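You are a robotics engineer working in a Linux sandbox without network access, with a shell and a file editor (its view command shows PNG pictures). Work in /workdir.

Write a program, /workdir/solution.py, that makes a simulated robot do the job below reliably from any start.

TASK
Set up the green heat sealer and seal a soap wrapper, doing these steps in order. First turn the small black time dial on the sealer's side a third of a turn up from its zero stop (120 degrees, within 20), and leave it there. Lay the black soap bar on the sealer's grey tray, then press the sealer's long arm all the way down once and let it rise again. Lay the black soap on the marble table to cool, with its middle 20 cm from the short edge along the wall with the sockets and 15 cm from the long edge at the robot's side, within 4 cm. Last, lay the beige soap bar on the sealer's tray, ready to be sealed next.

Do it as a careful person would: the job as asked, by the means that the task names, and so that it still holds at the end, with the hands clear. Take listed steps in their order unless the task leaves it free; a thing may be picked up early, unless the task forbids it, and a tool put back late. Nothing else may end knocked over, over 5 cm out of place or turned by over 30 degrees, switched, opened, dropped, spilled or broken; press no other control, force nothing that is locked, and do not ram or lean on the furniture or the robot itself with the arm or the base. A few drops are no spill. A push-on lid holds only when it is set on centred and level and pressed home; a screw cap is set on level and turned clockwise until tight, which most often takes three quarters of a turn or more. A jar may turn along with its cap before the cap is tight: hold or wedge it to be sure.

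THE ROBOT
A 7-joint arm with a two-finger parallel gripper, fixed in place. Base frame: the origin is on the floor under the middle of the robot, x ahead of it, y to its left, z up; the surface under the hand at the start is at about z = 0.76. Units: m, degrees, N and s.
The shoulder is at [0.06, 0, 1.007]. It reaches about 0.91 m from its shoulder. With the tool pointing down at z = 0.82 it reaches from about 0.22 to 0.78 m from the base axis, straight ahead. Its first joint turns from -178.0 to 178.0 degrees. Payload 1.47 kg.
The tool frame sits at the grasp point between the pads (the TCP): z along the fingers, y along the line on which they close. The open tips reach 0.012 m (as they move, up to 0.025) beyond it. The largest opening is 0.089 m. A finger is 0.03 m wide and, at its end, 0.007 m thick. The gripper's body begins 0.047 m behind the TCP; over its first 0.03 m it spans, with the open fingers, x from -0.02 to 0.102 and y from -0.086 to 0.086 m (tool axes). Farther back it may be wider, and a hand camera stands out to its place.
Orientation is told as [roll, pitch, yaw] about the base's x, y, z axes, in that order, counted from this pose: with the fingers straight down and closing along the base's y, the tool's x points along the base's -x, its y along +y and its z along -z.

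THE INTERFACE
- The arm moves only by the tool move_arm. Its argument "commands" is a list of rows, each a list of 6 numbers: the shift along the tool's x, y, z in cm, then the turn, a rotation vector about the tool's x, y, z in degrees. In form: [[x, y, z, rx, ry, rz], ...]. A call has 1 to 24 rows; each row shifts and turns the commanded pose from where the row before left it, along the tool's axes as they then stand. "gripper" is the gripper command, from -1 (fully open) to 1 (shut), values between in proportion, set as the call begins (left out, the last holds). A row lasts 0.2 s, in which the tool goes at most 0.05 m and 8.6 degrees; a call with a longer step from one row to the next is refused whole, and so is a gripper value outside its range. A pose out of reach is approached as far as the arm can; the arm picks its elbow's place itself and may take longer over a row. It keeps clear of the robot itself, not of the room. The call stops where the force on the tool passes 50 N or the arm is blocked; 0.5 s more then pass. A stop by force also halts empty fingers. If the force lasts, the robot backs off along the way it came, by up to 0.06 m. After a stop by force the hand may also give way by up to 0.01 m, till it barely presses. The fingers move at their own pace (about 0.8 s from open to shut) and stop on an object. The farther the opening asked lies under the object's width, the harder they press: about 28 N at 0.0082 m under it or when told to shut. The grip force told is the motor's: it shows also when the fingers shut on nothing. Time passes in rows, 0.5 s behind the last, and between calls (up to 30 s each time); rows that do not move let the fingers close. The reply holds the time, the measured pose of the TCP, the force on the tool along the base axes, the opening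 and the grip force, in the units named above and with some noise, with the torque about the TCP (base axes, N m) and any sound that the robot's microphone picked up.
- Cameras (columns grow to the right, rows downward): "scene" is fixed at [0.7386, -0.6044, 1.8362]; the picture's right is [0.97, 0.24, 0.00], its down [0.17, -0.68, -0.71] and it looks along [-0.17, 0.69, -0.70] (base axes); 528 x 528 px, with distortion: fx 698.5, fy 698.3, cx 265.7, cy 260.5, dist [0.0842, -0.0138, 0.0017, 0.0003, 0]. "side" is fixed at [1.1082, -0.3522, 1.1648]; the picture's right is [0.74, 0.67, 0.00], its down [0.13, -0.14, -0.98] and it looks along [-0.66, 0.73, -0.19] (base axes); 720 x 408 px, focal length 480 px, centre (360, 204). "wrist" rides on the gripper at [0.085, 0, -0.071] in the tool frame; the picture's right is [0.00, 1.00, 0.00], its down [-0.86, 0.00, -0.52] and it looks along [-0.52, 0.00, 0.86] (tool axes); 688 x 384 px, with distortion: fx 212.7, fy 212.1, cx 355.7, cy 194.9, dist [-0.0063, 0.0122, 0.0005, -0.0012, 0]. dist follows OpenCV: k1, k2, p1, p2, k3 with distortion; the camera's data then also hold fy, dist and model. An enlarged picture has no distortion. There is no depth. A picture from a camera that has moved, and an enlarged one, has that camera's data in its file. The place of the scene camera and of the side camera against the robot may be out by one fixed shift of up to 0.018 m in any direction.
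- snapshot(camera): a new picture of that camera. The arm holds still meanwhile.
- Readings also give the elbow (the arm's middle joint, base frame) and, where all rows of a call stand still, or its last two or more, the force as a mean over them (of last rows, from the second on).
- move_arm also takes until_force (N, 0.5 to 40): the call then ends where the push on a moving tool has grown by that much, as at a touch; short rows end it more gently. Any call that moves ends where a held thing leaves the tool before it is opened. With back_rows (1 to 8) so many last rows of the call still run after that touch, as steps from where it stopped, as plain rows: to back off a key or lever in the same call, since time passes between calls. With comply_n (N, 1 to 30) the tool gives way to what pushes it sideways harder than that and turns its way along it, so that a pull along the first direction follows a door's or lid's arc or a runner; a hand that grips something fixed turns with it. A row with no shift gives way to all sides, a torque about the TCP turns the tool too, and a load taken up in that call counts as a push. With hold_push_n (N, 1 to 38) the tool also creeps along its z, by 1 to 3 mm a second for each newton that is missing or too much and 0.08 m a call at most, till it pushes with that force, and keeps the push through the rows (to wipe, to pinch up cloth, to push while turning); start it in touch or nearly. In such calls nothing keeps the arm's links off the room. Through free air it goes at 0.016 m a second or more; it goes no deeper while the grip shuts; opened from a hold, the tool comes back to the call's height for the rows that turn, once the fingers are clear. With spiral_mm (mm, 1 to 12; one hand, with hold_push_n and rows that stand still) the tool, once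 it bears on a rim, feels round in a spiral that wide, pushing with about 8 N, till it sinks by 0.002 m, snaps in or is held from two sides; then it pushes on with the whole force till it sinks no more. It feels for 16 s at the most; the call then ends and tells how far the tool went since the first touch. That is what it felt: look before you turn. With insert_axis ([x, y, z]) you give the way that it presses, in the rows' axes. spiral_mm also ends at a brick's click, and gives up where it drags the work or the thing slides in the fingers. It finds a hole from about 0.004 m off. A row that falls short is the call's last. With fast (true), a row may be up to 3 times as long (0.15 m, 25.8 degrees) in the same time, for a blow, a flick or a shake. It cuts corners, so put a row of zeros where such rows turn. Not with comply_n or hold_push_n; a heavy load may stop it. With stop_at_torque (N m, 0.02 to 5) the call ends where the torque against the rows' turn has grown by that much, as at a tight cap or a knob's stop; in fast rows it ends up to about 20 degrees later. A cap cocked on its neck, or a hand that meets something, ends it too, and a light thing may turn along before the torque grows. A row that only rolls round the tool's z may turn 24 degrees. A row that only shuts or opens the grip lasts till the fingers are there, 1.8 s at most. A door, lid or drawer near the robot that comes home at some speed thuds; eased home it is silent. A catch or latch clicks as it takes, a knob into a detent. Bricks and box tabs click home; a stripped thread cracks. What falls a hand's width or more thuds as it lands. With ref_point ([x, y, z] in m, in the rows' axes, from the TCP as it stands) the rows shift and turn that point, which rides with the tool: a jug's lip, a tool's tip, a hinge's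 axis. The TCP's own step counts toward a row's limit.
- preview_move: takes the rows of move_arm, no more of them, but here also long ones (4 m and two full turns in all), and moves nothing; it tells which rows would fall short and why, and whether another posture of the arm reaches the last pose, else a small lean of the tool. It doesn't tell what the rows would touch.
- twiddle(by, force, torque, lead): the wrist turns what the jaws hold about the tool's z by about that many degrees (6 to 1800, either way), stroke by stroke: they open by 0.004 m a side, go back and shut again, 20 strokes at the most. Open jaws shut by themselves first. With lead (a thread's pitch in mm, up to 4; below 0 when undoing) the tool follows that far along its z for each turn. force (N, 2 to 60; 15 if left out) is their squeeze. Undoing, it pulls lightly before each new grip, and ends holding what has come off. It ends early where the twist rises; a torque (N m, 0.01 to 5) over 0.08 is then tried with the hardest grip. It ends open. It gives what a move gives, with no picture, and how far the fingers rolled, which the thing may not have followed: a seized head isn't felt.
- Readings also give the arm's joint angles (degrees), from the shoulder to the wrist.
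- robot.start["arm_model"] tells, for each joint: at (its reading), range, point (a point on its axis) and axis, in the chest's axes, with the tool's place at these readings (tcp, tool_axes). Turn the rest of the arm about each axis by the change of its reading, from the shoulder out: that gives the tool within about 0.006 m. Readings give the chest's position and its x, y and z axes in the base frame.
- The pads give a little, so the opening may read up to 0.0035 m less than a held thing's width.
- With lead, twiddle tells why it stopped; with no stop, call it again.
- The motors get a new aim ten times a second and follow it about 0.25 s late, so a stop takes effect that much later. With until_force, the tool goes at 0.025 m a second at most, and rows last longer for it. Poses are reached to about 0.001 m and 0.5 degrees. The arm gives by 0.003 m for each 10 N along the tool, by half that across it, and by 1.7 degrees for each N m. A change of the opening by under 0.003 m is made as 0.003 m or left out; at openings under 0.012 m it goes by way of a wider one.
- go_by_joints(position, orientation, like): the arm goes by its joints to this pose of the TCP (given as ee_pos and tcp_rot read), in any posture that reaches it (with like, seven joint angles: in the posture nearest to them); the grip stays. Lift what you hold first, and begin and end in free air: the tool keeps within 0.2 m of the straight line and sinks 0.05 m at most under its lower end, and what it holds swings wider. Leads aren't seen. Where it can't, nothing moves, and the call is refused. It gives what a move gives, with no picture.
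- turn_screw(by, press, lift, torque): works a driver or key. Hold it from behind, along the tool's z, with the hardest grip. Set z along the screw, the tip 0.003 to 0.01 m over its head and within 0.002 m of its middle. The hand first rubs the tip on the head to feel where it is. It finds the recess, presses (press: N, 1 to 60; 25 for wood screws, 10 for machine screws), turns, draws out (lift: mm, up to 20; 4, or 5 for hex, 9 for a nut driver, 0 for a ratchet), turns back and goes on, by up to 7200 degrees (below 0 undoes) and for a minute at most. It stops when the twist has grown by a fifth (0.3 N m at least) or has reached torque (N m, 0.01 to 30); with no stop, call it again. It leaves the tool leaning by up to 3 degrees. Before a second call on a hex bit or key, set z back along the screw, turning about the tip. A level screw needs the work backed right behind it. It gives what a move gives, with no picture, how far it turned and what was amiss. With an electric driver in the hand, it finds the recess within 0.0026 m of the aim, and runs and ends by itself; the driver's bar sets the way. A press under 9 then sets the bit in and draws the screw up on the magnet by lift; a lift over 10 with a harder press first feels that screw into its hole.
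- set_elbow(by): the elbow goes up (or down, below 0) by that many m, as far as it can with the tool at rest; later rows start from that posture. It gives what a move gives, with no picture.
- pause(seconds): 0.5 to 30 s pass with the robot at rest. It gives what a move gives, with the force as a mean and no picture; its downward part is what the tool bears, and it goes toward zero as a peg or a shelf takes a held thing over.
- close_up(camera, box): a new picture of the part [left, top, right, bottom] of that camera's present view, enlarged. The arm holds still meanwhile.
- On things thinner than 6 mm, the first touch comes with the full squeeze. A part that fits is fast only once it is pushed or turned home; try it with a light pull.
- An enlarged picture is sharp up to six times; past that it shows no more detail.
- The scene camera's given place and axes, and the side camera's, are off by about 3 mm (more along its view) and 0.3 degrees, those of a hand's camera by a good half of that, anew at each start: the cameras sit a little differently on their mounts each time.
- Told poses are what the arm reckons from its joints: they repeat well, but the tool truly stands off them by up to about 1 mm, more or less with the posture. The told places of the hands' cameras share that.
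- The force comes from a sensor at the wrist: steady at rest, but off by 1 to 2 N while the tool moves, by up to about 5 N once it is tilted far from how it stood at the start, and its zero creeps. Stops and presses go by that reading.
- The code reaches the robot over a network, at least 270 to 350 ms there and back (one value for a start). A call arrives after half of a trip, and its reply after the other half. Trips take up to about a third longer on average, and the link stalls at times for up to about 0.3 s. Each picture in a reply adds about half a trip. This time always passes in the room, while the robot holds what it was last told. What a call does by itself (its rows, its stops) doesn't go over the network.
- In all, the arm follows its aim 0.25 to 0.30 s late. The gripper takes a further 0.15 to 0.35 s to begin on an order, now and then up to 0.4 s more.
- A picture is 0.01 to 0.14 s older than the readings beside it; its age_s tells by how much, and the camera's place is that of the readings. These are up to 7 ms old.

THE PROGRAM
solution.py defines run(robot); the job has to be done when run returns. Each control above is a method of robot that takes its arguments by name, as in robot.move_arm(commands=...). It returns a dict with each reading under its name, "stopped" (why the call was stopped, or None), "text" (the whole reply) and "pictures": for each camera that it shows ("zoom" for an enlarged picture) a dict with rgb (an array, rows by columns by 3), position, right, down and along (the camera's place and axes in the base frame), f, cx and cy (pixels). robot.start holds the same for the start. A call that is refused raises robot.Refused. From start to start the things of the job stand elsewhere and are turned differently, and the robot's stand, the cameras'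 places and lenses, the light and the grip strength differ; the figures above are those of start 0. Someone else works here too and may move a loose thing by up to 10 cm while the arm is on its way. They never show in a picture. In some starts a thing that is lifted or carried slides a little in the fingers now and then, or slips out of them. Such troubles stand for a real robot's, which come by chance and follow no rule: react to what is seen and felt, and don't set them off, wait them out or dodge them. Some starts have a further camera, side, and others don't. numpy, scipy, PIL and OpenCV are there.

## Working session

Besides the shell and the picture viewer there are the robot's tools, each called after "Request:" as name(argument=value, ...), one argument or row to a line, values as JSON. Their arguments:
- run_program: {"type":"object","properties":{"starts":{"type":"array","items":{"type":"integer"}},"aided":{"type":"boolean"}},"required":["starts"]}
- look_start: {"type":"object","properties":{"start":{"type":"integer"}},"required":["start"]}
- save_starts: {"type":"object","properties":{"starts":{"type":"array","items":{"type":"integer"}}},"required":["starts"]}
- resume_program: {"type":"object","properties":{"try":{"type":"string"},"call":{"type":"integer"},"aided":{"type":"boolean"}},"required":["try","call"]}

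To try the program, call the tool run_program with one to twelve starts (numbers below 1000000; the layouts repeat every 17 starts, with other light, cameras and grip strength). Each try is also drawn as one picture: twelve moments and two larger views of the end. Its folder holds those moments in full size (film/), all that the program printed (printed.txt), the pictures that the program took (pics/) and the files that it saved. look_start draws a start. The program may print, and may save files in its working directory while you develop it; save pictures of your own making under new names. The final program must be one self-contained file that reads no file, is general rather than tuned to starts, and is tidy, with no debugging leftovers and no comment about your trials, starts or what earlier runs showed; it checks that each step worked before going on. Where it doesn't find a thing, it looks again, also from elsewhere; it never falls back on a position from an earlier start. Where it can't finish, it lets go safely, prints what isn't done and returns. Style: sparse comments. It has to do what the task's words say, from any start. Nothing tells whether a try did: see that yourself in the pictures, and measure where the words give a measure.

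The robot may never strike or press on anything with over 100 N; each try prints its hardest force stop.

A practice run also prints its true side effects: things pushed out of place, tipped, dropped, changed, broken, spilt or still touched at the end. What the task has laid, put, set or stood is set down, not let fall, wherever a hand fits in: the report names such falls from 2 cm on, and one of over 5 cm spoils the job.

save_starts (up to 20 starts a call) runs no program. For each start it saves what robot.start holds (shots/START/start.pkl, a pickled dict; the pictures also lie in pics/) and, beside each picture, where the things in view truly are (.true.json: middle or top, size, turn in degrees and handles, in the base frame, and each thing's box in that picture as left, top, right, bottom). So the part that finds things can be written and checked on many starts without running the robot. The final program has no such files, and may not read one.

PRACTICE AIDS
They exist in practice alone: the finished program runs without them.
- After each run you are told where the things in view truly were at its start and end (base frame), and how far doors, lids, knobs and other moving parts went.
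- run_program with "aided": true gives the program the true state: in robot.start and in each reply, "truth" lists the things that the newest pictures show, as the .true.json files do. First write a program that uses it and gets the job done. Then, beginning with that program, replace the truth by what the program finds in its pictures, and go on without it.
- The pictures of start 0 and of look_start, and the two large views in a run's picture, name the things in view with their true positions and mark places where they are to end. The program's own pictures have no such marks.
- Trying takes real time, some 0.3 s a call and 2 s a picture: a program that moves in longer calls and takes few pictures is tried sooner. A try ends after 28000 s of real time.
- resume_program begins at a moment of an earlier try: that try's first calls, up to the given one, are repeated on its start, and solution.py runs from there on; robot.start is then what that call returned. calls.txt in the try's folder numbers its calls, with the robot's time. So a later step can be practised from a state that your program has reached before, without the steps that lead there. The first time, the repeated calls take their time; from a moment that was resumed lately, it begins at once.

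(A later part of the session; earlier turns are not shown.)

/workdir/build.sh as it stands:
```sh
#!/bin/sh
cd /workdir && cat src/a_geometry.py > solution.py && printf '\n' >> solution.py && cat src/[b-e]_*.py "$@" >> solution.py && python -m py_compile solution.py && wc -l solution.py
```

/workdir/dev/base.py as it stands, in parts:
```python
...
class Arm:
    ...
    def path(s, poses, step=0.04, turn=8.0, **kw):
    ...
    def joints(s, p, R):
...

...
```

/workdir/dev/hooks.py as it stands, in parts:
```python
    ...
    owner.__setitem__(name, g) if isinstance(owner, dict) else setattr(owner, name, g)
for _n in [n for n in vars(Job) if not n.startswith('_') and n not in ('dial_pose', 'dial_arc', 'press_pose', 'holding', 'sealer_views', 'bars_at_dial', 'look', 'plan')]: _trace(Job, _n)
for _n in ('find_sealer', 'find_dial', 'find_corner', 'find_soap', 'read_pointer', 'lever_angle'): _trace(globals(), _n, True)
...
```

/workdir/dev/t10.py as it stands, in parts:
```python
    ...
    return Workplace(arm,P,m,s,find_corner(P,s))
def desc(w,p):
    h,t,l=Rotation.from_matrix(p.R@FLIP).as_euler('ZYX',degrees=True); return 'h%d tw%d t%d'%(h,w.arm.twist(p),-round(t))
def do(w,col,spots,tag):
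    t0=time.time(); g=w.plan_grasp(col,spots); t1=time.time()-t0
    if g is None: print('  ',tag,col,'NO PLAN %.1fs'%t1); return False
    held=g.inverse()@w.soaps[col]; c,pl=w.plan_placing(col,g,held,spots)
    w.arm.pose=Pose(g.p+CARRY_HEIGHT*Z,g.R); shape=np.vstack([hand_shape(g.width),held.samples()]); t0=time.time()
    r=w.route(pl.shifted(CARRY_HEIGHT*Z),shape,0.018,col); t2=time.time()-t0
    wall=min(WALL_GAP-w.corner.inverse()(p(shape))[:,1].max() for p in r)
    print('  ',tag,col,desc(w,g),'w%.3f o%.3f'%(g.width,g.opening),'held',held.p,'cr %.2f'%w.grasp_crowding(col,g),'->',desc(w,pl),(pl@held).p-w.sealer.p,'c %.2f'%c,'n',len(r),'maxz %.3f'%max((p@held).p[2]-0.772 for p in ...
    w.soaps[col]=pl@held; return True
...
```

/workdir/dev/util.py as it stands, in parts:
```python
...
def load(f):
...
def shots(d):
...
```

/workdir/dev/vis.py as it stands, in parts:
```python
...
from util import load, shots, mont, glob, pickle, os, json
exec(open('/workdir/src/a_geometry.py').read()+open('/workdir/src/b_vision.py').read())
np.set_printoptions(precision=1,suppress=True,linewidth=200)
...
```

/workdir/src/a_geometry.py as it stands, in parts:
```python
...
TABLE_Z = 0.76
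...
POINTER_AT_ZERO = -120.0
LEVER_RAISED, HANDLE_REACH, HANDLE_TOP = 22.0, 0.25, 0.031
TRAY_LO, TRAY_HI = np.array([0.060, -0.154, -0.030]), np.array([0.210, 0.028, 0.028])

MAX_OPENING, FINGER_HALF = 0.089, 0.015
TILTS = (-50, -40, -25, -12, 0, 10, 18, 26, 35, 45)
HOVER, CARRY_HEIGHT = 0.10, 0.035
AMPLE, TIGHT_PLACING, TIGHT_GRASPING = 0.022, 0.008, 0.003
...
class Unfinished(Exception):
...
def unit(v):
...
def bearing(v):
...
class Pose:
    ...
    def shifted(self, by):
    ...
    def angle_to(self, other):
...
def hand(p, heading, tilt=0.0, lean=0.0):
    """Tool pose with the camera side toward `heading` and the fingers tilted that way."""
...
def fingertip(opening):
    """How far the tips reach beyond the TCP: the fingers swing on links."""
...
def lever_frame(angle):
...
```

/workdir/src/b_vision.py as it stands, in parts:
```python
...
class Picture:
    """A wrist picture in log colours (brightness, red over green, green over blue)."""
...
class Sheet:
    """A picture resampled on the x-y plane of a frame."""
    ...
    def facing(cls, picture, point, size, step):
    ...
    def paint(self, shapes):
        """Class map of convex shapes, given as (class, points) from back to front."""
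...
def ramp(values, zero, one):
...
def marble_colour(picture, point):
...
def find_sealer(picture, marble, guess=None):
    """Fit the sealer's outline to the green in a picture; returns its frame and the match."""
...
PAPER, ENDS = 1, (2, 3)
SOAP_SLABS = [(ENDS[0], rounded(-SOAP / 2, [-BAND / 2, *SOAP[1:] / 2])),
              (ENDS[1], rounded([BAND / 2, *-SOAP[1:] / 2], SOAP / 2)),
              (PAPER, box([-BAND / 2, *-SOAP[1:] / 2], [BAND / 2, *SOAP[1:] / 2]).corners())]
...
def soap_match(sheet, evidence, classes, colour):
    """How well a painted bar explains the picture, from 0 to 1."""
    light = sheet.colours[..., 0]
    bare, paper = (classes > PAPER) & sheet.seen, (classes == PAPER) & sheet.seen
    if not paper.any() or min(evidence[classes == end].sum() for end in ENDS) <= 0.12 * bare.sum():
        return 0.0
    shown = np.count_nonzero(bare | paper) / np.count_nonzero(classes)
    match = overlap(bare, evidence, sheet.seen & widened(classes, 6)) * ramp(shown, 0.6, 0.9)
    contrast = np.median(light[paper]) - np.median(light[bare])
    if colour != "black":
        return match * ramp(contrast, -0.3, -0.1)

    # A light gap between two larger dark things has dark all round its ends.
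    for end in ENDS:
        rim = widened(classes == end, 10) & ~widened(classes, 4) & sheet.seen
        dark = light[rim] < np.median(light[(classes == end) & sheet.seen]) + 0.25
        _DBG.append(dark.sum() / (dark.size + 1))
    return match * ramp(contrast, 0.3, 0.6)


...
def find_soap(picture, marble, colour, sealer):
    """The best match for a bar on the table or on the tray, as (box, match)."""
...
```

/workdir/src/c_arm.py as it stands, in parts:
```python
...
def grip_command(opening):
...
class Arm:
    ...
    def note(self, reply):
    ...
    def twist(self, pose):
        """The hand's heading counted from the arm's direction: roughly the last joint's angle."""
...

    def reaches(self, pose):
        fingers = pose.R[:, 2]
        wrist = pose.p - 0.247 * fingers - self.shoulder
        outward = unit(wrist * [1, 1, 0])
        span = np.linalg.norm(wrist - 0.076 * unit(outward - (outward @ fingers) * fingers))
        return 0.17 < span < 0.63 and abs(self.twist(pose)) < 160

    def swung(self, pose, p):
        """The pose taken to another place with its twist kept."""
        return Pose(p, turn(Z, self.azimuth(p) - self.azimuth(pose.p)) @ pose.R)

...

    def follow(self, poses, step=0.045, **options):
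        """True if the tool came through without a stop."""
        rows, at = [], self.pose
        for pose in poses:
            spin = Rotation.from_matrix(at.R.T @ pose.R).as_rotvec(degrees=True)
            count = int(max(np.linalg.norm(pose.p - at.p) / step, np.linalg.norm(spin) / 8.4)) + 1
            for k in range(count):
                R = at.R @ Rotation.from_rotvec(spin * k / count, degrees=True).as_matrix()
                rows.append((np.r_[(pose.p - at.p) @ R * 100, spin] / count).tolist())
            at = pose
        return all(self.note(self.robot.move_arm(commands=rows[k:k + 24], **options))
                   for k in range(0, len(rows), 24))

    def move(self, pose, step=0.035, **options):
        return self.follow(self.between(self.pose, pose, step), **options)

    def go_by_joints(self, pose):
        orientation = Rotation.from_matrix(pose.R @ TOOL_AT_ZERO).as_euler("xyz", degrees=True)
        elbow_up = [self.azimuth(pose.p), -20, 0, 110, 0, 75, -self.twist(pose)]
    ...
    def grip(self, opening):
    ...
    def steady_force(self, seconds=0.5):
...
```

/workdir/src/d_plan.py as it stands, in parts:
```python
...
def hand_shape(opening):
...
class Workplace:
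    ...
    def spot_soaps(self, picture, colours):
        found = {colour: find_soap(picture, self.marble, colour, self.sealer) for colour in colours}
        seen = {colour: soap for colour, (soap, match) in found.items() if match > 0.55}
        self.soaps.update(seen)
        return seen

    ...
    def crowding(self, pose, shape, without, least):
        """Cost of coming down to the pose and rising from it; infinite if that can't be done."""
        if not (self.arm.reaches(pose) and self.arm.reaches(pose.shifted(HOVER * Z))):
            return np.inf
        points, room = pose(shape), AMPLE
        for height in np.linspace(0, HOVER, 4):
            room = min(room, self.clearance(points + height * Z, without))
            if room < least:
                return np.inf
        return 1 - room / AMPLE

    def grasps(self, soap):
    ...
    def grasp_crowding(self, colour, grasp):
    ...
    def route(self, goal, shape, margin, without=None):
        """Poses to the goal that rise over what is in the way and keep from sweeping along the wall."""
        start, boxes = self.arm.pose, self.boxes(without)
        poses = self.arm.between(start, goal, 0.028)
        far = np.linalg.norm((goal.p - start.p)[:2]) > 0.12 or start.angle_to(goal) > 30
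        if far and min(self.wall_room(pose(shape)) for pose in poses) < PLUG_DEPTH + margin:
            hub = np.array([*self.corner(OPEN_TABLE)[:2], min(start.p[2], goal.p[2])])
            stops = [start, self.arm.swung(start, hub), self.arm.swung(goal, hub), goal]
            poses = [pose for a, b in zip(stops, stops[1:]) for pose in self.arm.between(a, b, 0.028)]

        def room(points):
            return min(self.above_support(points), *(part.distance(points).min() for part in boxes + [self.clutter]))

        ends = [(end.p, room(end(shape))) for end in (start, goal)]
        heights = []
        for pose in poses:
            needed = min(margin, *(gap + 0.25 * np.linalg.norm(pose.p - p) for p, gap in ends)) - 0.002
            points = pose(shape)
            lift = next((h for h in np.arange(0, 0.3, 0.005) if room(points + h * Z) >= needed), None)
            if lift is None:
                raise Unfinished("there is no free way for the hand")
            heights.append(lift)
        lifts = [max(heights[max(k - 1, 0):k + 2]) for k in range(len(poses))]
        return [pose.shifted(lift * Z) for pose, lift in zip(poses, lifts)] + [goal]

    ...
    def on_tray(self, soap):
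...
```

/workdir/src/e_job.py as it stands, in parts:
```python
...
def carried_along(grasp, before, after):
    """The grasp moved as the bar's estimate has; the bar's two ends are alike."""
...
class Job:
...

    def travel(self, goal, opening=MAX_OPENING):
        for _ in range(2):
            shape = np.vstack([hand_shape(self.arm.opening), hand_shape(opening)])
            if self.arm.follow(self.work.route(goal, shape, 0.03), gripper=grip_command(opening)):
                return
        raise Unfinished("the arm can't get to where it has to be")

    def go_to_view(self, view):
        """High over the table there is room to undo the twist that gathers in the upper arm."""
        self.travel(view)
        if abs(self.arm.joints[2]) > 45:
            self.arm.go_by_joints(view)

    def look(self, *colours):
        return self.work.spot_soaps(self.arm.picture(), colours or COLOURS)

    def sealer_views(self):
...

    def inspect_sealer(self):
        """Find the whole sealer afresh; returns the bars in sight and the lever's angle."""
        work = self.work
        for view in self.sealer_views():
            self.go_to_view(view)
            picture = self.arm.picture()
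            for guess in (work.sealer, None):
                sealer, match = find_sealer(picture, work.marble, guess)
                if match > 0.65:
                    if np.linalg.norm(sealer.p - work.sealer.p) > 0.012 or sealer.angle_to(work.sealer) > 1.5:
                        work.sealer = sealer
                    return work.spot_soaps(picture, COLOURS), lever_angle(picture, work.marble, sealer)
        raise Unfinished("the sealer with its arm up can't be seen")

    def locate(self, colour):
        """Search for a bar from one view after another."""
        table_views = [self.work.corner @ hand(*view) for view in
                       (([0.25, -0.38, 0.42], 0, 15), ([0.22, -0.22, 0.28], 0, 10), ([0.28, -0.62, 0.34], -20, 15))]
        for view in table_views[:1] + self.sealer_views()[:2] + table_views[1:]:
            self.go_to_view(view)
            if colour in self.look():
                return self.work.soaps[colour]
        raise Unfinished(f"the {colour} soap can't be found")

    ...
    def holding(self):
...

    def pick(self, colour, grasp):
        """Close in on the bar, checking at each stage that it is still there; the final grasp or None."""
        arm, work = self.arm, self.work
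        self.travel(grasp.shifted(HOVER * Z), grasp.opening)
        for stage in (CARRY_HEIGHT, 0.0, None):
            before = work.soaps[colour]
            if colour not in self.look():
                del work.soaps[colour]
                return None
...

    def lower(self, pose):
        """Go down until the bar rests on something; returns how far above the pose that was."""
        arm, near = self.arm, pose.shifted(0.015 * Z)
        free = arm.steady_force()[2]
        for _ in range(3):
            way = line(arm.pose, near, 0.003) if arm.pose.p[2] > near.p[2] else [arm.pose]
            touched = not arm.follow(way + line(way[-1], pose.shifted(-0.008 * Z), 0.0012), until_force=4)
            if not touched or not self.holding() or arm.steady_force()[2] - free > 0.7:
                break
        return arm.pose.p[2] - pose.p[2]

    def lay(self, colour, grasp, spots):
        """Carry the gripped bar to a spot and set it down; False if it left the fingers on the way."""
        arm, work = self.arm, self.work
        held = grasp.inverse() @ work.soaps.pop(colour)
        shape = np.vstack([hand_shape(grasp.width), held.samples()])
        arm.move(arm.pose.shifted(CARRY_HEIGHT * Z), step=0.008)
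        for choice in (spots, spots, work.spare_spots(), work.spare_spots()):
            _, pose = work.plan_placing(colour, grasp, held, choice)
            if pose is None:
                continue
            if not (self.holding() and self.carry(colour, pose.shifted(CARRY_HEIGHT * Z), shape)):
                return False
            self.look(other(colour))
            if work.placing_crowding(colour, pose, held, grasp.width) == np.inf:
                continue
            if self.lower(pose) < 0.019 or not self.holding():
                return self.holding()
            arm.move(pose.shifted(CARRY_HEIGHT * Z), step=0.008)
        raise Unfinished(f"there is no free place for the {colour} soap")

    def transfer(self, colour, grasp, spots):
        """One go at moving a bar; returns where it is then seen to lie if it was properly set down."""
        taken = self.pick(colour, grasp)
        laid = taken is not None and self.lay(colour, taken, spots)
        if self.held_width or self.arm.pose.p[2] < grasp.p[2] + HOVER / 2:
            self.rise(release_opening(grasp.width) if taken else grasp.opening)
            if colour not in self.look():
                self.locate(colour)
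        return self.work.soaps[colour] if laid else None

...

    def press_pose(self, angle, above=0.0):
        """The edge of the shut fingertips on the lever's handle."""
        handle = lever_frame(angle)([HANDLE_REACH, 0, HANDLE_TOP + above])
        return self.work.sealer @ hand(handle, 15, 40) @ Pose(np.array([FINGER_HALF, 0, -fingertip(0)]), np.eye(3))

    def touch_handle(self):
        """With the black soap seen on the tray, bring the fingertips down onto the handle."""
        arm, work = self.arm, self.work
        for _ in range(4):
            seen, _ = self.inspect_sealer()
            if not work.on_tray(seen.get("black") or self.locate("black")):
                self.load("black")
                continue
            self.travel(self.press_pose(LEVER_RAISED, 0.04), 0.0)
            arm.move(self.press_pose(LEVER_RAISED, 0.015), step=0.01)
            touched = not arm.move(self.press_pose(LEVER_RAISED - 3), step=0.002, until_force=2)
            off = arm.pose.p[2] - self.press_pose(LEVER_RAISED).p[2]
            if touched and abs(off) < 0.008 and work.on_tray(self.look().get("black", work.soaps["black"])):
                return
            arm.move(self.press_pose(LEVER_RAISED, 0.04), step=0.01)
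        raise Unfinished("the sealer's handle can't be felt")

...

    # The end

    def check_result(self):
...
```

```bash
cd /workdir; cat > dev/t13.py <<'E'
import sys,glob,re,pickle
sys.path.insert(0,'/workdir/dev')
from util import shots
exec(''.join(open(f).read() for f in sorted(glob.glob('/workdir/src/[a-d]_*.py'))))
_DBG=[]
rows=[]
for d in sorted(glob.glob('/workdir/runs/00[89]_start*'))+sorted(glob.glob('/workdir/runs/005_start*')):
    S=shots(d); P=Picture(S[0],Pose(S[0]['p'],S[0]['R']),S[0]['w']); m=marble_colour(P,[0.42,0.03,0.76]); sealer,_=find_sealer(P,m)
    for k,s in list(enumerate(S))[:32]:
        if 'zoom' in s['file']: continue
        P=Picture(s,Pose(s['p'],s['R']),s['w'])
        soap,match=find_soap(P,m,'black',sealer)
        if match<0.4: continue
        e=min([np.linalg.norm(soap.p-t.get('centre')) for t in s['truth'] if t['name']=='soap bar']+[1])
        sheet=Sheet.facing(P,soap.p,0.17,0.001)
        slabs=[(kind,soap(pts)) for kind,pts in SOAP_SLABS]
        cl=sheet.paint(sorted(slabs,key=lambda s:-np.linalg.norm(s[1].mean(0)-sheet.eye)))
        rows.append(dict(ok=e<0.03,match=match,tag=(d[-11:],k),colours=sheet.colours-m.astype(np.float32),seen=sheet.seen,cl=cl,dist=np.linalg.norm(soap.p-P.eye)))
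pickle.dump(rows,open('/tmp/fits.pkl','wb'))
E
cat > dev/t14.py <<'E'
import pickle,numpy as np,cv2
np.set_printoptions(precision=3,suppress=True,linewidth=200)
def widened(mask, cells): return cv2.dilate(mask.astype(np.uint8), np.ones((2 * cells + 1,) * 2, np.uint8)) > 0
R=pickle.load(open('/tmp/fits.pkl','rb')); F=[]
for r in R:
    c,cl,seen=r['colours'],r['cl'],r['seen']
    paper=(cl==1)&seen; core=~widened(cl!=1,6)&seen
    dip=cv2.morphologyEx(c[...,0],cv2.MORPH_BLACKHAT,np.ones((11,11),np.uint8))
    side=widened(cl==1,10)&~widened(cl,4)&~widened(cl>1,10)&seen
    pm=np.median(c[paper],0); dd=np.linalg.norm((c[side]-pm)*[0.3,1,1],axis=1) if side.any() else [1]
    F.append([r['ok'],*pm,dip[core].mean() if core.any() else 0,np.percentile(dip[core],85) if core.any() else 0,np.percentile(dd,25)])
F=np.array(F)
for ok in (1,0):
    print(ok,(F[:,0]==ok).sum(),'light red yellow text text85 side'); print(np.percentile(F[F[:,0]==ok,1:],[0,2,10,50,90,98,100],axis=0))
E
cd dev; python t13.py; python t14.py
```

```text
1 183 light red yellow text text85 side
[[-0.578 -0.08  -0.078  0.014  0.036  0.027]
 [-0.439 -0.069 -0.067  0.019  0.044  0.047]
 [-0.319 -0.055 -0.054  0.027  0.067  0.062]
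 [-0.011 -0.042 -0.041  0.039  0.109  0.1  ]
 [ 0.141 -0.02  -0.022  0.048  0.128  0.187]
 [ 0.247 -0.005 -0.008  0.057  0.148  0.223]
 [ 0.302 -0.002  0.031  0.142  0.212  1.   ]]
0 40 light red yellow text text85 side
[[-0.513 -0.054 -0.093  0.001  0.002  0.014]
 [-0.487 -0.038 -0.042  0.001  0.002  0.014]
 [-0.418 -0.009 -0.016  0.002  0.004  0.017]
 [-0.255  0.002 -0.011  0.004  0.01   0.042]
 [-0.149  0.016  0.     0.061  0.15   0.097]
 [-0.108  0.02   0.003  0.159  0.482  0.108]
 [-0.081  0.022  0.004  0.166  0.51   0.109]]
```

```bash
cd /workdir; cat >> dev/t14.py <<'E'
print([(r['tag'],round(float(r['match']),2),round(f[5],3)) for r,f in zip(R,F) if not r['ok'] and f[5]>0.014])
print([(r['tag'],round(float(r['match']),2),round(f[5],3),round(r['dist'],2)) for r,f in zip(R,F) if r['ok'] and f[5]<0.05])
E
cd dev; python t14.py | tail -2 | sed 's/np.float64//g'; cd ..; python - <<'E'
def sub(path, old, new):
    s=open(path).read()
    assert s.count(old)==1, (path, old[:50], s.count(old))
    open(path,'w').write(s.replace(old,new))
sub('src/b_vision.py', '''    # A light gap between two larger dark things has dark all round its ends.
    for end in ENDS:
        rim = widened(classes == end, 10) & ~widened(classes, 4) & sheet.seen
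        dark = light[rim] < np.median(light[(classes == end) & sheet.seen]) + 0.25
        _DBG.append(dark.sum() / (dark.size + 1))
    return match * ramp(contrast, 0.3, 0.6)
''', '''    # Bare marble between two dark things looks like the band, but has no print on it.
    ink = cv2.morphologyEx(light, cv2.MORPH_BLACKHAT, np.ones((11, 11), np.uint8))[~widened(~paper, 6)]
    printed = ramp(np.percentile(ink, 85), 0.012, 0.028) if ink.size else 0.0
    return match * ramp(contrast, 0.3, 0.6) * (0.7 + 0.3 * printed)
''')
E
```

```text
[(('/008_start0', 17), 0.46, (0.032)), (('/008_start1', 17), 0.48, (0.042)), (('/008_start1', 27), 0.57, (0.016)), (('009_start11', 14), 0.52, (0.015)), (('009_start12', 1), 0.41, (0.326)), (('/009_start2', 1), 0.47, (0.51)), (('/009_start2', 14), 0.55, (0.034)), (('/009_start3', 1), 0.43, (0.376)), (('/009_start4', 14), 0.47, (0.044)), (('/009_start5', 1), 0.52, (0.474)), (('/009_start5', 21), 0.59, (0.028)), (('005_start12', 1), 0.45, (0.13))]
[(('/009_start3', 0), 0.77, (0.037), (0.56)), (('/009_start5', 19), 0.71, (0.036), (0.14)), (('/009_start7', 0), 0.8, (0.044), (0.53)), (('005_start10', 0), 0.81, (0.045), (0.56)), (('/005_start3', 0), 0.77, (0.036), (0.56)), (('/005_start7', 0), 0.79, (0.043), (0.53)), (('/005_start8', 0), 0.82, (0.046), (0.54))]
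```

```bash
cd /workdir; cat > dev/held.py <<'E'
"""Where the bar truly sat in the fingers before lowering, against where it lay at the grasp."""
import sys,glob,pickle,numpy as np
np.set_printoptions(precision=1,suppress=True,linewidth=200)
for pat in sys.argv[1:]:
  for d in sorted(glob.glob('/workdir/runs/%s_start*'%pat)):
    L=pickle.load(open(d+'/log.pkl','rb')); prev=None; out=[]
    for name,tr,p,R,w in L:
        near=[(R.T@(np.array(t['centre'])-p),t['tilt']) for t in tr or [] if t['name']=='soap bar' and np.linalg.norm(np.array(t['centre'])-p)<0.06]
        if near and (abs(w-0.055)<0.003 or abs(w-0.08)<0.002) and prev is not None:
            s=(near[0][0]-prev[0])*1000; out.append('%s t%d'%(s[[0,2]],near[0][1])); prev=None
        elif near: prev=near[0]
    print(d[-11:],'; '.join(out))
E
python dev/held.py 008 009; grep -B1 -A12 -m1 "> pick black" runs/008_start0/dev.log | cut -c1-200 | head -12
```

```text
/008_start0 [-1.   0.2] t1; [-0.2  0.2] t0; [-0.5 -0. ] t0
/008_start1 [-1.1  0.6] t1; [ 0.8 -0.5] t0; [ 0.9 -0.7] t1
009_start11 [-2.4  3.8] t2
009_start12 
/009_start2 [0.5 1.3] t0; [0.8 0.5] t0; [-0.7  0.7] t0; [-0.5  0.5] t0; [-0.4 -0.7] t0; [-0.2  0.8] t0; [0.5 0.4] t0; [0.1 0.8] t0; [ 1.1 -0.2] t0; [-0.3 -0.2] t0; [0.3 0.4] t0; [-0.5 -0.5] t0; [0.1 0.5] t0; [0.4 0.1] t0
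/009_start3 [-0.2  0.5] t0; [ 0.4 -0.4] t0; [ 0.4 -0.5] t0; [0.4 0.3] t0; [0.5 0.4] t0; [-0.5  0.5] t0; [0.2 0.3] t0; [0.6 0.4] t0; [-0.1  0.7] t0
/009_start4 [-0.3  0.1] t0; [1.7 0. ] t0; [0.1 0.9] t0
/009_start5 [-1.6  3.6] t28
/009_start6 [0.2 0.1] t0; [-0.6  0.6] t0; [-0.   0.7] t0; [-0.   0.7] t0; [-0.2  0.4] t0; [0.6 0.7] t0; [0.3 0.1] t0; [-0.4  0. ] t0; [0.3 0.1] t0; [-0.1  0.8] t0; [-0.5  0.6] t0
/009_start7 [ 0.  -0.3] t1
    > transfer black <[0.477  0.0913 0.7894] h-4.3 t18.0 l-0.0 w0.055 o0.077>
      > pick black <[0.477  0.0913 0.7894] h-4.3 t18.0 l-0.0 w0.055 o0.077>
        > travel <[0.477  0.0913 0.8894] h-4.3 t18.0 l-0.0 w0.055 o0.077> 0.0770
          #33 move_ 15 {'gripper': -0.73} t 66.3 [0.4772, 0.0911, 0.8896] F [-0.5, -0.2, -0.2] w 0.0768 q [18, -11, -5, 149, -14, 26, 29]  
        #34 snapshot [('sealer time', 121.6), ('soap bar', [0.475, 0.087, 0.772], 175.0, 0), ('sealer arm', 22.0), ('soap bar', [0.466, 0.238, 0.772], 113.0, 0)]
        < find_soap ['black'] (<[0.4781 0.0881 0.7708] h-4.9 t-0.0 l0.0>, 0.7823)
        < find_soap ['beige'] (<[0.4685 0.2391 0.7708] h113.7 t-0.0 l0.0>, 0.8444)
        #35 move_ 5  t 68.9 [0.4745, 0.0879, 0.8229] F [-0.1, -0.4, -0.1] w 0.0768 q [15, -1, -4, 152, -22, 13, 37]  
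        #36 snapshot [('sealer time', 121.6), ('soap bar', [0.402, 0.128, 0.772], 167.0, 0), ('sealer arm', 22.0), ('soap bar', [0.466, 0.238, 0.772], 113.0, 0)]
        < find_soap ['black'] (None, 0.0000)
        < find_soap ['beige'] (<[0.4685 0.2378 0.7708] h113.8 t-0.0 l0.0>, 0.8022)
      > rise 0.0770
```

```bash
cd /workdir; python - <<'E'
def sub(path, old, new):
    s=open(path).read()
    assert s.count(old)==1, (path, old[:50], s.count(old))
    open(path,'w').write(s.replace(old,new))
def between(path, a, b, new):
    s=open(path).read(); i=s.index(a); j=s.index(b,i)
    open(path,'w').write(s[:i]+new+s[j:])

sub('src/a_geometry.py','LEVER_RAISED, HANDLE_REACH, HANDLE_TOP = 22.0, 0.25, 0.031','LEVER_RAISED, HANDLE_REACH, HANDLE_TOP = 22.0, 0.245, 0.031')
sub('src/a_geometry.py','MAX_OPENING, FINGER_HALF = 0.089, 0.015\n','''UPPER_ARM, FOREARM, FOREARM_CRANK, WRIST_OFFSET, HAND_LENGTH = 0.298, 0.351, 12.75, 0.076, 0.247
MAX_OPENING, FINGER_HALF = 0.089, 0.015
''')
between('src/c_arm.py','    def reaches(self, pose):','    def swung(','''    def span_and_bend(self, pose):
        """With the elbow up: the wrist's distance from the shoulder and the fingers' angle under the forearm."""
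        fingers = pose.R[:, 2]
        wrist = pose.p - HAND_LENGTH * fingers - self.shoulder
        outward = unit(wrist * [1, 1, 0])
        wrist -= WRIST_OFFSET * unit(outward - (outward @ fingers) * fingers)
        span = np.linalg.norm(wrist)
        cosine = np.clip((span ** 2 + FOREARM ** 2 - UPPER_ARM ** 2) / (2 * span * FOREARM), -1, 1)
        forearm = bearing([wrist @ outward, wrist[2]]) - np.degrees(np.arccos(cosine)) - FOREARM_CRANK
        return span, forearm - bearing([fingers @ outward, fingers[2]])

    def bend(self, pose):
        return self.span_and_bend(pose)[1]

    def reaches(self, pose):
        """Within reach and clear of the straight wrist, where the joints wind themselves up."""
        span, bend = self.span_and_bend(pose)
        return 0.17 < span < 0.63 and bend > 8 and abs(self.twist(pose)) < 160

    def wound_up(self):
        return abs(self.joints[2]) > 55 or abs(self.joints[4]) > 100

''')
between('src/c_arm.py','    def follow(self','    def move(','''    def follow(self, poses, step=0.045, **options):
        """True if the tool came through without a stop and without falling short."""
        rows, places, at = [], [], self.pose
        for pose in poses:
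            spin = Rotation.from_matrix(at.R.T @ pose.R).as_rotvec(degrees=True)
            count = int(max(np.linalg.norm(pose.p - at.p) / step, np.linalg.norm(spin) / 8.4)) + 1
            for k in range(count):
                R = at.R @ Rotation.from_rotvec(spin * k / count, degrees=True).as_matrix()
                rows.append((np.r_[(pose.p - at.p) @ R * 100, spin] / count).tolist())
                places.append(at.p + (pose.p - at.p) * (k + 1) / count)
            at = pose
        for k in range(0, len(rows), 24):
            free = self.note(self.robot.move_arm(commands=rows[k:k + 24], **options))
            if not free or np.linalg.norm(self.pose.p - places[k:k + 24][-1]) > 0.008:
                return False
        return self.pose.angle_to(at) < 4

''')
sub('src/d_plan.py','''        found = {colour: find_soap(picture, self.marble, colour, self.sealer) for colour in colours}
        seen = {colour: soap for colour, (soap, match) in found.items() if match > 0.55}
        self.soaps.update(seen)
''','''        seen = {}
        for colour in colours:
            soap, match = find_soap(picture, self.marble, colour, self.sealer)
            jumped = soap and colour in self.soaps and np.linalg.norm(soap.p - self.soaps[colour].p) > 0.12
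            if match > (0.7 if jumped else 0.6):
                seen[colour] = self.soaps[colour] = soap
''')
sub('src/d_plan.py','''        return 1 - room / AMPLE
''','''        return 1 - room / AMPLE + max(EASY_BEND - self.arm.bend(pose), 0) / 40
''')
sub('src/a_geometry.py','HOVER, CARRY_HEIGHT = 0.10, 0.035','HOVER, CARRY_HEIGHT, EASY_BEND = 0.10, 0.035, 22.0')
between('src/d_plan.py','        ends = [(end.p, room(end(shape)))','        lifts = [max','''        ends = [(end.p, room(end(shape))) for end in (start, goal)]
        bend = min(EASY_BEND, self.arm.bend(start), self.arm.bend(goal)) - 4
        heights = []
        for pose in poses:
            needed = min(margin, *(gap + 0.25 * np.linalg.norm(pose.p - p) for p, gap in ends)) - 0.002
            raised = (pose.shifted(h * Z) for h in np.arange(0, 0.3, 0.005))
            free = next((up for up in raised if room(up(shape)) >= needed and self.arm.bend(up) >= bend), None)
            if free is None:
                raise Unfinished("there is no free way for the hand")
            heights.append(free.p[2] - pose.p[2])
''')
between('src/e_job.py','    def travel(self','    def look(self','''    def unwind(self, shape):
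        """High over the open table there is room to bring the joints back to their plain posture."""
        arm, high = self.arm, self.table_views()[0]
        arm.follow(self.work.route(arm.swung(arm.pose, high.p), shape, 0.03))
        if arm.pose.p[2] > TABLE_Z + 0.18:
            arm.go_by_joints(high)

    def travel(self, goal, opening=MAX_OPENING):
        shape = np.vstack([hand_shape(self.arm.opening), hand_shape(opening)])
        for attempt in range(3):
            if attempt or self.arm.wound_up():
                self.unwind(shape)
            if self.arm.follow(self.work.route(goal, shape, 0.03), gripper=grip_command(opening)):
                return
        raise Unfinished("the arm can't get to where it has to be")

''')
sub('src/e_job.py','''    def inspect_sealer(self):''','''    def table_views(self):
        return [self.work.corner @ hand(*view) for view in
                (([0.25, -0.38, 0.42], 0, 15), ([0.22, -0.22, 0.28], 0, 10), ([0.28, -0.62, 0.34], -20, 15))]

    def inspect_sealer(self):''')
sub('src/e_job.py','''        table_views = [self.work.corner @ hand(*view) for view in
                       (([0.25, -0.38, 0.42], 0, 15), ([0.22, -0.22, 0.28], 0, 10), ([0.28, -0.62, 0.34], -20, 15))]
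        for view in table_views[:1] + self.sealer_views()[:2] + table_views[1:]:
''','''        self.work.soaps.pop(colour, None)
        for view in self.table_views()[:1] + self.sealer_views()[:2] + self.table_views()[1:]:
''')
s=open('src/e_job.py').read().replace('self.go_to_view(view)','self.travel(view)'); open('src/e_job.py','w').write(s)
between('src/e_job.py','    def pick(self','    def lower(','''    def aim(self, colour, grasp):
        """The grasp corrected by a new look at the bar; None if that has gone or lies too far off."""
        work, before = self.work, self.work.soaps[colour]
        if colour not in self.look():
            del work.soaps[colour]
            return None
        moved = carried_along(grasp, before, work.soaps[colour])
        close = np.linalg.norm(moved.p - grasp.p) < 0.012 and moved.angle_to(grasp) < 8
        return moved if close and work.grasp_crowding(colour, moved) < np.inf else None

    def pick(self, colour, grasp):
        """Close in on the bar, checking at each stage that it is still there; the final grasp or None."""
        arm, work = self.arm, self.work
        self.travel(grasp.shifted(HOVER * Z), grasp.opening)
        for _ in range(2):
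            grasp = self.aim(colour, grasp)
            if grasp is None or not arm.move(grasp.shifted(CARRY_HEIGHT * Z), step=0.015):
                return None
        if not arm.move(grasp, step=0.003, until_force=5):
            return None
        expected = work.soaps[colour]
        if np.linalg.norm(self.look(colour).get(colour, expected).p - expected.p) > 0.02:
            return None
        work.soaps[colour] = expected
        arm.grip(0.0)
        self.held_width = grasp.width
        return grasp if self.holding() else None

    def carry(self, colour, goal, shape):
        for attempt in range(3):
            if attempt == 2:
                self.unwind(shape)
            if not self.holding() or self.arm.follow(self.work.route(goal, shape, 0.018, colour)):
                return self.holding()
        raise Unfinished(f"the arm can't carry the {colour} soap to its place")

''')
sub('src/e_job.py','''            if not (self.holding() and self.carry(colour, pose.shifted(CARRY_HEIGHT * Z), shape)):''','''            if not self.carry(colour, pose.shifted(CARRY_HEIGHT * Z), shape):''')
sub('src/e_job.py','''        laid = taken is not None and self.lay(colour, taken, spots)
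''','''        if taken is None:
            self.work.failed_grasps.append(grasp)
        laid = taken is not None and self.lay(colour, taken, spots)
''')
between('src/e_job.py','    def press_pose(self','    def touch_handle(','''    def press_pose(self, angle, above=0.0):
        """The edge of the shut fingertips on the lever's handle, slanting no more than the reach needs."""
        def on_handle(angle, tilt):
            edge = hand(lever_frame(angle)([HANDLE_REACH, 0, HANDLE_TOP + above]), 15, tilt)
            return self.work.sealer @ edge @ Pose(np.array([FINGER_HALF, 0, -fingertip(0)]), np.eye(3))

        return on_handle(angle, self.press_tilt)

''')
E
grep -n "press_pose" src/e_job.py
```

```text
307:    def press_pose(self, angle, above=0.0):
323:            self.travel(self.press_pose(LEVER_RAISED, 0.04), 0.0)
324:            arm.move(self.press_pose(LEVER_RAISED, 0.015), step=0.01)
325:            touched = not arm.move(self.press_pose(LEVER_RAISED - 3), step=0.002, until_force=2)
326:            off = arm.pose.p[2] - self.press_pose(LEVER_RAISED).p[2]
329:            arm.move(self.press_pose(LEVER_RAISED, 0.04), step=0.01)
335:        arm.follow([self.press_pose(a) for a in np.arange(LEVER_RAISED - 1, 1.9, -1)], until_force=15)
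342:        short = arm.pose.p[2] - self.press_pose(0).p[2]
343:        rising = [self.press_pose(a) for a in np.arange(1, LEVER_RAISED + 1, 1.5)]
344:        arm.follow([pose for pose in rising if pose.p[2] > arm.pose.p[2]] + [self.press_pose(LEVER_RAISED, 0.04)],
```

```bash
cd /workdir; python - <<'E'
def between(path, a, b, new):
    s=open(path).read(); i=s.index(a); j=s.index(b,i)
    open(path,'w').write(s[:i]+new+s[j:])
between('src/e_job.py','    def press_pose(self','    # The end','''    def press_pose(self, angle, above=0.0):
        """The edge of the shut fingertips on the lever's handle, slanting no more than the reach needs."""
        def on_handle(lever, gap, tilt):
            edge = hand(lever_frame(lever)([HANDLE_REACH, 0, HANDLE_TOP + gap]), 15, tilt)
            return self.work.sealer @ edge @ Pose(np.array([FINGER_HALF, 0, -fingertip(0)]), np.eye(3))

        return on_handle(angle, above, next((t for t in (40, 48, 56) if self.arm.reaches(on_handle(0, 0, t))), 62))

    def touch_handle(self):
        """With the black soap seen on the tray, bring the fingertips down onto the handle."""
        arm, work = self.arm, self.work
        for _ in range(5):
            seen, _ = self.inspect_sealer()
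            if not work.on_tray(seen.get("black") or self.locate("black")):
                self.load("black")
                continue
            self.travel(self.press_pose(LEVER_RAISED, 0.04), 0.0)
            arm.move(self.press_pose(LEVER_RAISED, 0.015), step=0.01, until_force=5)
            touched = not arm.move(self.press_pose(LEVER_RAISED - 3), step=0.002, until_force=2)
            if touched and abs(arm.pose.p[2] - self.press_pose(LEVER_RAISED).p[2]) < 0.008:
                return
            arm.move(self.press_pose(LEVER_RAISED, 0.04), step=0.01)
        raise Unfinished("the sealer's handle can't be felt")

    def press_home(self):
        """Follow the lever's arc down and ease on until it bears on the housing; True if it does."""
        arm = self.arm
        arm.follow([self.press_pose(a) for a in np.arange(LEVER_RAISED - 1, 0, -1)], until_force=15)
        spring = arm.steady_force()[2]
        for _ in range(5):
            arm.move(arm.pose.shifted(-0.007 * Z), step=0.0005)
            if arm.steady_force(1.0)[2] - spring > 3.5:
                return arm.pose.p[2] - self.press_pose(0).p[2] < 0.007
        return False

    def seal(self):
        arm = self.arm
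        self.touch_handle()
        home = self.press_home()
        rising = [self.press_pose(a) for a in np.arange(1, LEVER_RAISED + 1, 1.5)]
        arm.follow([pose for pose in rising if pose.p[2] > arm.pose.p[2]])
        arm.move(self.press_pose(LEVER_RAISED, 0.05), step=0.01)
        if not home:
            raise Unfinished("the sealer's arm doesn't go all the way down")
        if self.inspect_sealer()[1] < LEVER_RAISED - 6:
            raise Unfinished("the sealer's arm hasn't risen again")

''')
E
sed -i "s/'sealer_views', /'sealer_views', 'table_views', 'aim', /" dev/hooks.py
sed -i "s/desc(w,p):/desc(w,p):/; s/return 'h%d tw%d t%d'%(h,w.arm.twist(p),-round(t))/return 'tw%d t%d b%d'%(w.arm.twist(p),-round(t),w.arm.bend(p))/; s/'held',held.p,//; s/'unreach',sum(not w.arm.reaches(p) for p in r)/'minb %d'%min(w.arm.bend(p) for p in r)/" dev/t10.py
./build.sh dev/hooks.py; cd dev; python t10.py 2>&1 | cut -c1-170
```

```text
1280 solution.py
1
   tray black tw-16 t10 b21 w0.055 o0.077 cr 0.02 -> tw10 t10 b55 [ 0.132 -0.061  0.04 ] c 0.31 n 11 maxz 0.093 wall 0.179 minb 29 0.4s 0.0s
   cool black tw10 t26 b26 w0.055 o0.071 cr 0.31 -> tw81 t26 b29 [-0.256 -0.05  -0.018] c 0.05 n 15 maxz 0.117 wall 0.154 minb 24 0.2s 0.0s
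   tray beige tw-63 t26 b22 w0.055 o0.077 cr 0.00 -> tw10 t26 b26 [ 0.132 -0.061  0.04 ] c 0.32 n 11 maxz 0.093 wall 0.104 minb 19 0.7s 0.0s
2
   tray black tw-150 t18 b46 w0.055 o0.077 cr 0.32 -> tw11 t18 b38 [ 0.131 -0.062  0.04 ] c 0.37 n 28 maxz 0.093 wall 0.184 minb 32 1.3s 0.0s
   cool black tw11 t26 b25 w0.055 o0.071 cr 0.29 -> tw81 t26 b29 [-0.254 -0.049 -0.018] c 0.05 n 15 maxz 0.116 wall 0.154 minb 24 0.2s 0.0s
   tray beige tw-3 t18 b9 w0.055 o0.077 cr 0.39 -> tw11 t18 b38 [ 0.131 -0.062  0.04 ] c 0.27 n 22 maxz 0.093 wall 0.058 minb 11 0.3s 0.0s
3
   tray black tw121 t26 b50 w0.055 o0.077 cr 0.00 -> tw11 t26 b25 [ 0.131 -0.062  0.04 ] c 0.34 n 19 maxz 0.093 wall 0.177 minb 24 0.9s 0.0s
   cool black tw11 t26 b25 w0.055 o0.071 cr 0.28 -> tw82 t26 b30 [-0.252 -0.052 -0.018] c 0.05 n 15 maxz 0.089 wall 0.154 minb 24 0.2s 0.0s
   tray beige tw73 t10 b36 w0.055 o0.071 cr 0.55 -> tw11 t10 b53 [ 0.121 -0.074  0.04 ] c 0.56 n 27 maxz 0.093 wall 0.048 minb 24 0.6s 0.0s
4
   tray black tw90 t26 b34 w0.055 o0.077 cr 0.61 -> tw10 t26 b26 [ 0.131 -0.061  0.04 ] c 0.32 n 14 maxz 0.093 wall 0.179 minb 24 1.6s 0.0s
   cool black tw10 t26 b26 w0.055 o0.071 cr 0.30 -> tw81 t26 b29 [-0.255 -0.05  -0.018] c 0.05 n 15 maxz 0.116 wall 0.154 minb 24 0.2s 0.0s
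   tray beige tw72 t26 b23 w0.055 o0.077 cr 0.00 -> tw10 t26 b26 [ 0.131 -0.061  0.04 ] c 0.30 n 17 maxz 0.093 wall 0.179 minb 19 1.2s 0.0s
5
   tray black tw15 t10 b13 w0.055 o0.077 cr 0.22 -> tw11 t10 b55 [ 0.123 -0.071  0.04 ] c 0.52 n 19 maxz 0.093 wall 0.185 minb 22 0.2s 0.0s
   cool black tw11 t26 b24 w0.055 o0.077 cr 0.00 -> tw81 t26 b29 [-0.259 -0.051 -0.018] c 0.05 n 15 maxz 0.089 wall 0.154 minb 23 0.1s 0.0s
   tray beige tw0 t10 b15 w0.055 o0.077 cr 0.16 -> tw11 t10 b55 [ 0.123 -0.071  0.04 ] c 0.53 n 14 maxz 0.093 wall 0.185 minb 25 0.2s 0.0s
6
   tray black tw-120 t26 b52 w0.055 o0.077 cr 0.00 -> tw11 t26 b25 [ 0.131 -0.062  0.04 ] c 0.35 n 18 maxz 0.093 wall 0.073 minb 20 1.4s 0.0s
   cool black tw11 t26 b25 w0.055 o0.071 cr 0.29 -> tw81 t26 b29 [-0.255 -0.05  -0.018] c 0.05 n 15 maxz 0.112 wall 0.154 minb 24 0.2s 0.0s
   tray beige tw-84 t26 b33 w0.055 o0.077 cr 0.00 -> tw11 t26 b25 [ 0.131 -0.062  0.04 ] c 0.33 n 18 maxz 0.093 wall 0.181 minb 19 0.9s 0.0s
7
   tray black tw125 t26 b52 w0.055 o0.077 cr 0.00 -> tw15 t26 b32 [ 0.131 -0.061  0.04 ] c 0.33 n 17 maxz 0.093 wall 0.175 minb 32 0.6s 0.0s
   cool black tw15 t26 b32 w0.055 o0.071 cr 0.30 -> tw77 t26 b27 [-0.246 -0.05  -0.018] c 0.04 n 15 maxz 0.117 wall 0.152 minb 28 0.1s 0.0s
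   tray beige tw30 t18 b13 w0.055 o0.077 cr 0.21 -> tw1 t18 b46 [ 0.131 -0.073  0.04 ] c 0.52 n 11 maxz 0.093 wall 0.169 minb 21 0.3s 0.0s
8
   tray black tw140 t26 b57 w0.055 o0.077 cr 0.00 -> tw15 t26 b33 [ 0.132 -0.06   0.04 ] c 0.37 n 20 maxz 0.093 wall 0.171 minb 34 0.5s 0.0s
   cool black tw15 t26 b33 w0.055 o0.071 cr 0.32 -> tw77 t26 b27 [-0.249 -0.052 -0.018] c 0.04 n 15 maxz 0.117 wall 0.152 minb 28 0.1s 0.0s
   tray beige tw-70 t26 b23 w0.055 o0.077 cr 0.00 -> tw15 t26 b33 [ 0.132 -0.06   0.04 ] c 0.35 n 18 maxz 0.093 wall 0.171 minb 18 0.7s 0.0s
9
   tray black tw152 t26 b63 w0.055 o0.077 cr 0.00 -> tw10 t26 b26 [ 0.132 -0.061  0.04 ] c 0.36 n 20 maxz 0.093 wall 0.179 minb 29 0.9s 0.0s
   cool black tw10 t26 b26 w0.055 o0.071 cr 0.30 -> tw81 t26 b29 [-0.255 -0.053 -0.018] c 0.05 n 15 maxz 0.112 wall 0.154 minb 24 0.2s 0.0s
   tray beige tw-144 t26 b55 w0.055 o0.077 cr 0.00 -> tw10 t26 b26 [ 0.132 -0.061  0.04 ] c 0.37 n 23 maxz 0.093 wall 0.121 minb 21 0.9s 0.0s
10
   tray black tw85 t26 b31 w0.055 o0.077 cr 0.00 -> tw18 t26 b24 [ 0.133 -0.058  0.04 ] c 0.36 n 17 maxz 0.093 wall 0.178 minb 22 2.0s 0.0s
   cool black tw18 t26 b24 w0.055 o0.071 cr 0.35 -> tw79 t26 b27 [-0.258 -0.05  -0.018] c 0.04 n 15 maxz 0.122 wall 0.152 minb 24 0.1s 0.0s
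   tray beige tw121 t26 b47 w0.055 o0.077 cr 0.00 -> tw18 t26 b24 [ 0.133 -0.058  0.04 ] c 0.38 n 18 maxz 0.093 wall 0.178 minb 26 1.0s 0.0s
11
   tray black tw89 t35 b43 w0.080 o0.089 cr 0.00 -> tw45 t35 b36 [ 0.134 -0.056  0.04 ] c 0.31 n 13 maxz 0.093 wall 0.171 minb 37 0.7s 0.0s
   cool black tw45 t35 b36 w0.080 o0.089 cr 0.00 -> tw76 t35 b27 [-0.249 -0.052 -0.018] c 0.02 n 15 maxz 0.089 wall 0.166 minb 32 0.1s 0.0s
   tray beige tw50 t18 b22 w0.055 o0.077 cr 0.00 -> tw16 t18 b46 [ 0.124 -0.069  0.04 ] c 0.54 n 10 maxz 0.093 wall 0.144 minb 30 0.3s 0.0s
12
   tray black tw-3 t-12 b42 w0.055 o0.077 cr 0.00 -> tw-133 t-12 b56 [ 0.131 -0.073  0.04 ] c 0.51 n 20 maxz 0.093 wall 0.193 minb 50 0.4s 0.0s
   cool black tw46 t26 b38 w0.055 o0.077 cr 0.00 -> tw72 t26 b23 [-0.255 -0.05  -0.018] c 0.02 n 15 maxz 0.089 wall 0.152 minb 30 0.0s 0.0s
   tray beige tw-4 t10 b15 w0.055 o0.077 cr 0.17 -> tw15 t10 b53 [ 0.131 -0.073  0.04 ] c 0.44 n 13 maxz 0.093 wall 0.185 minb 24 0.4s 0.0s
```

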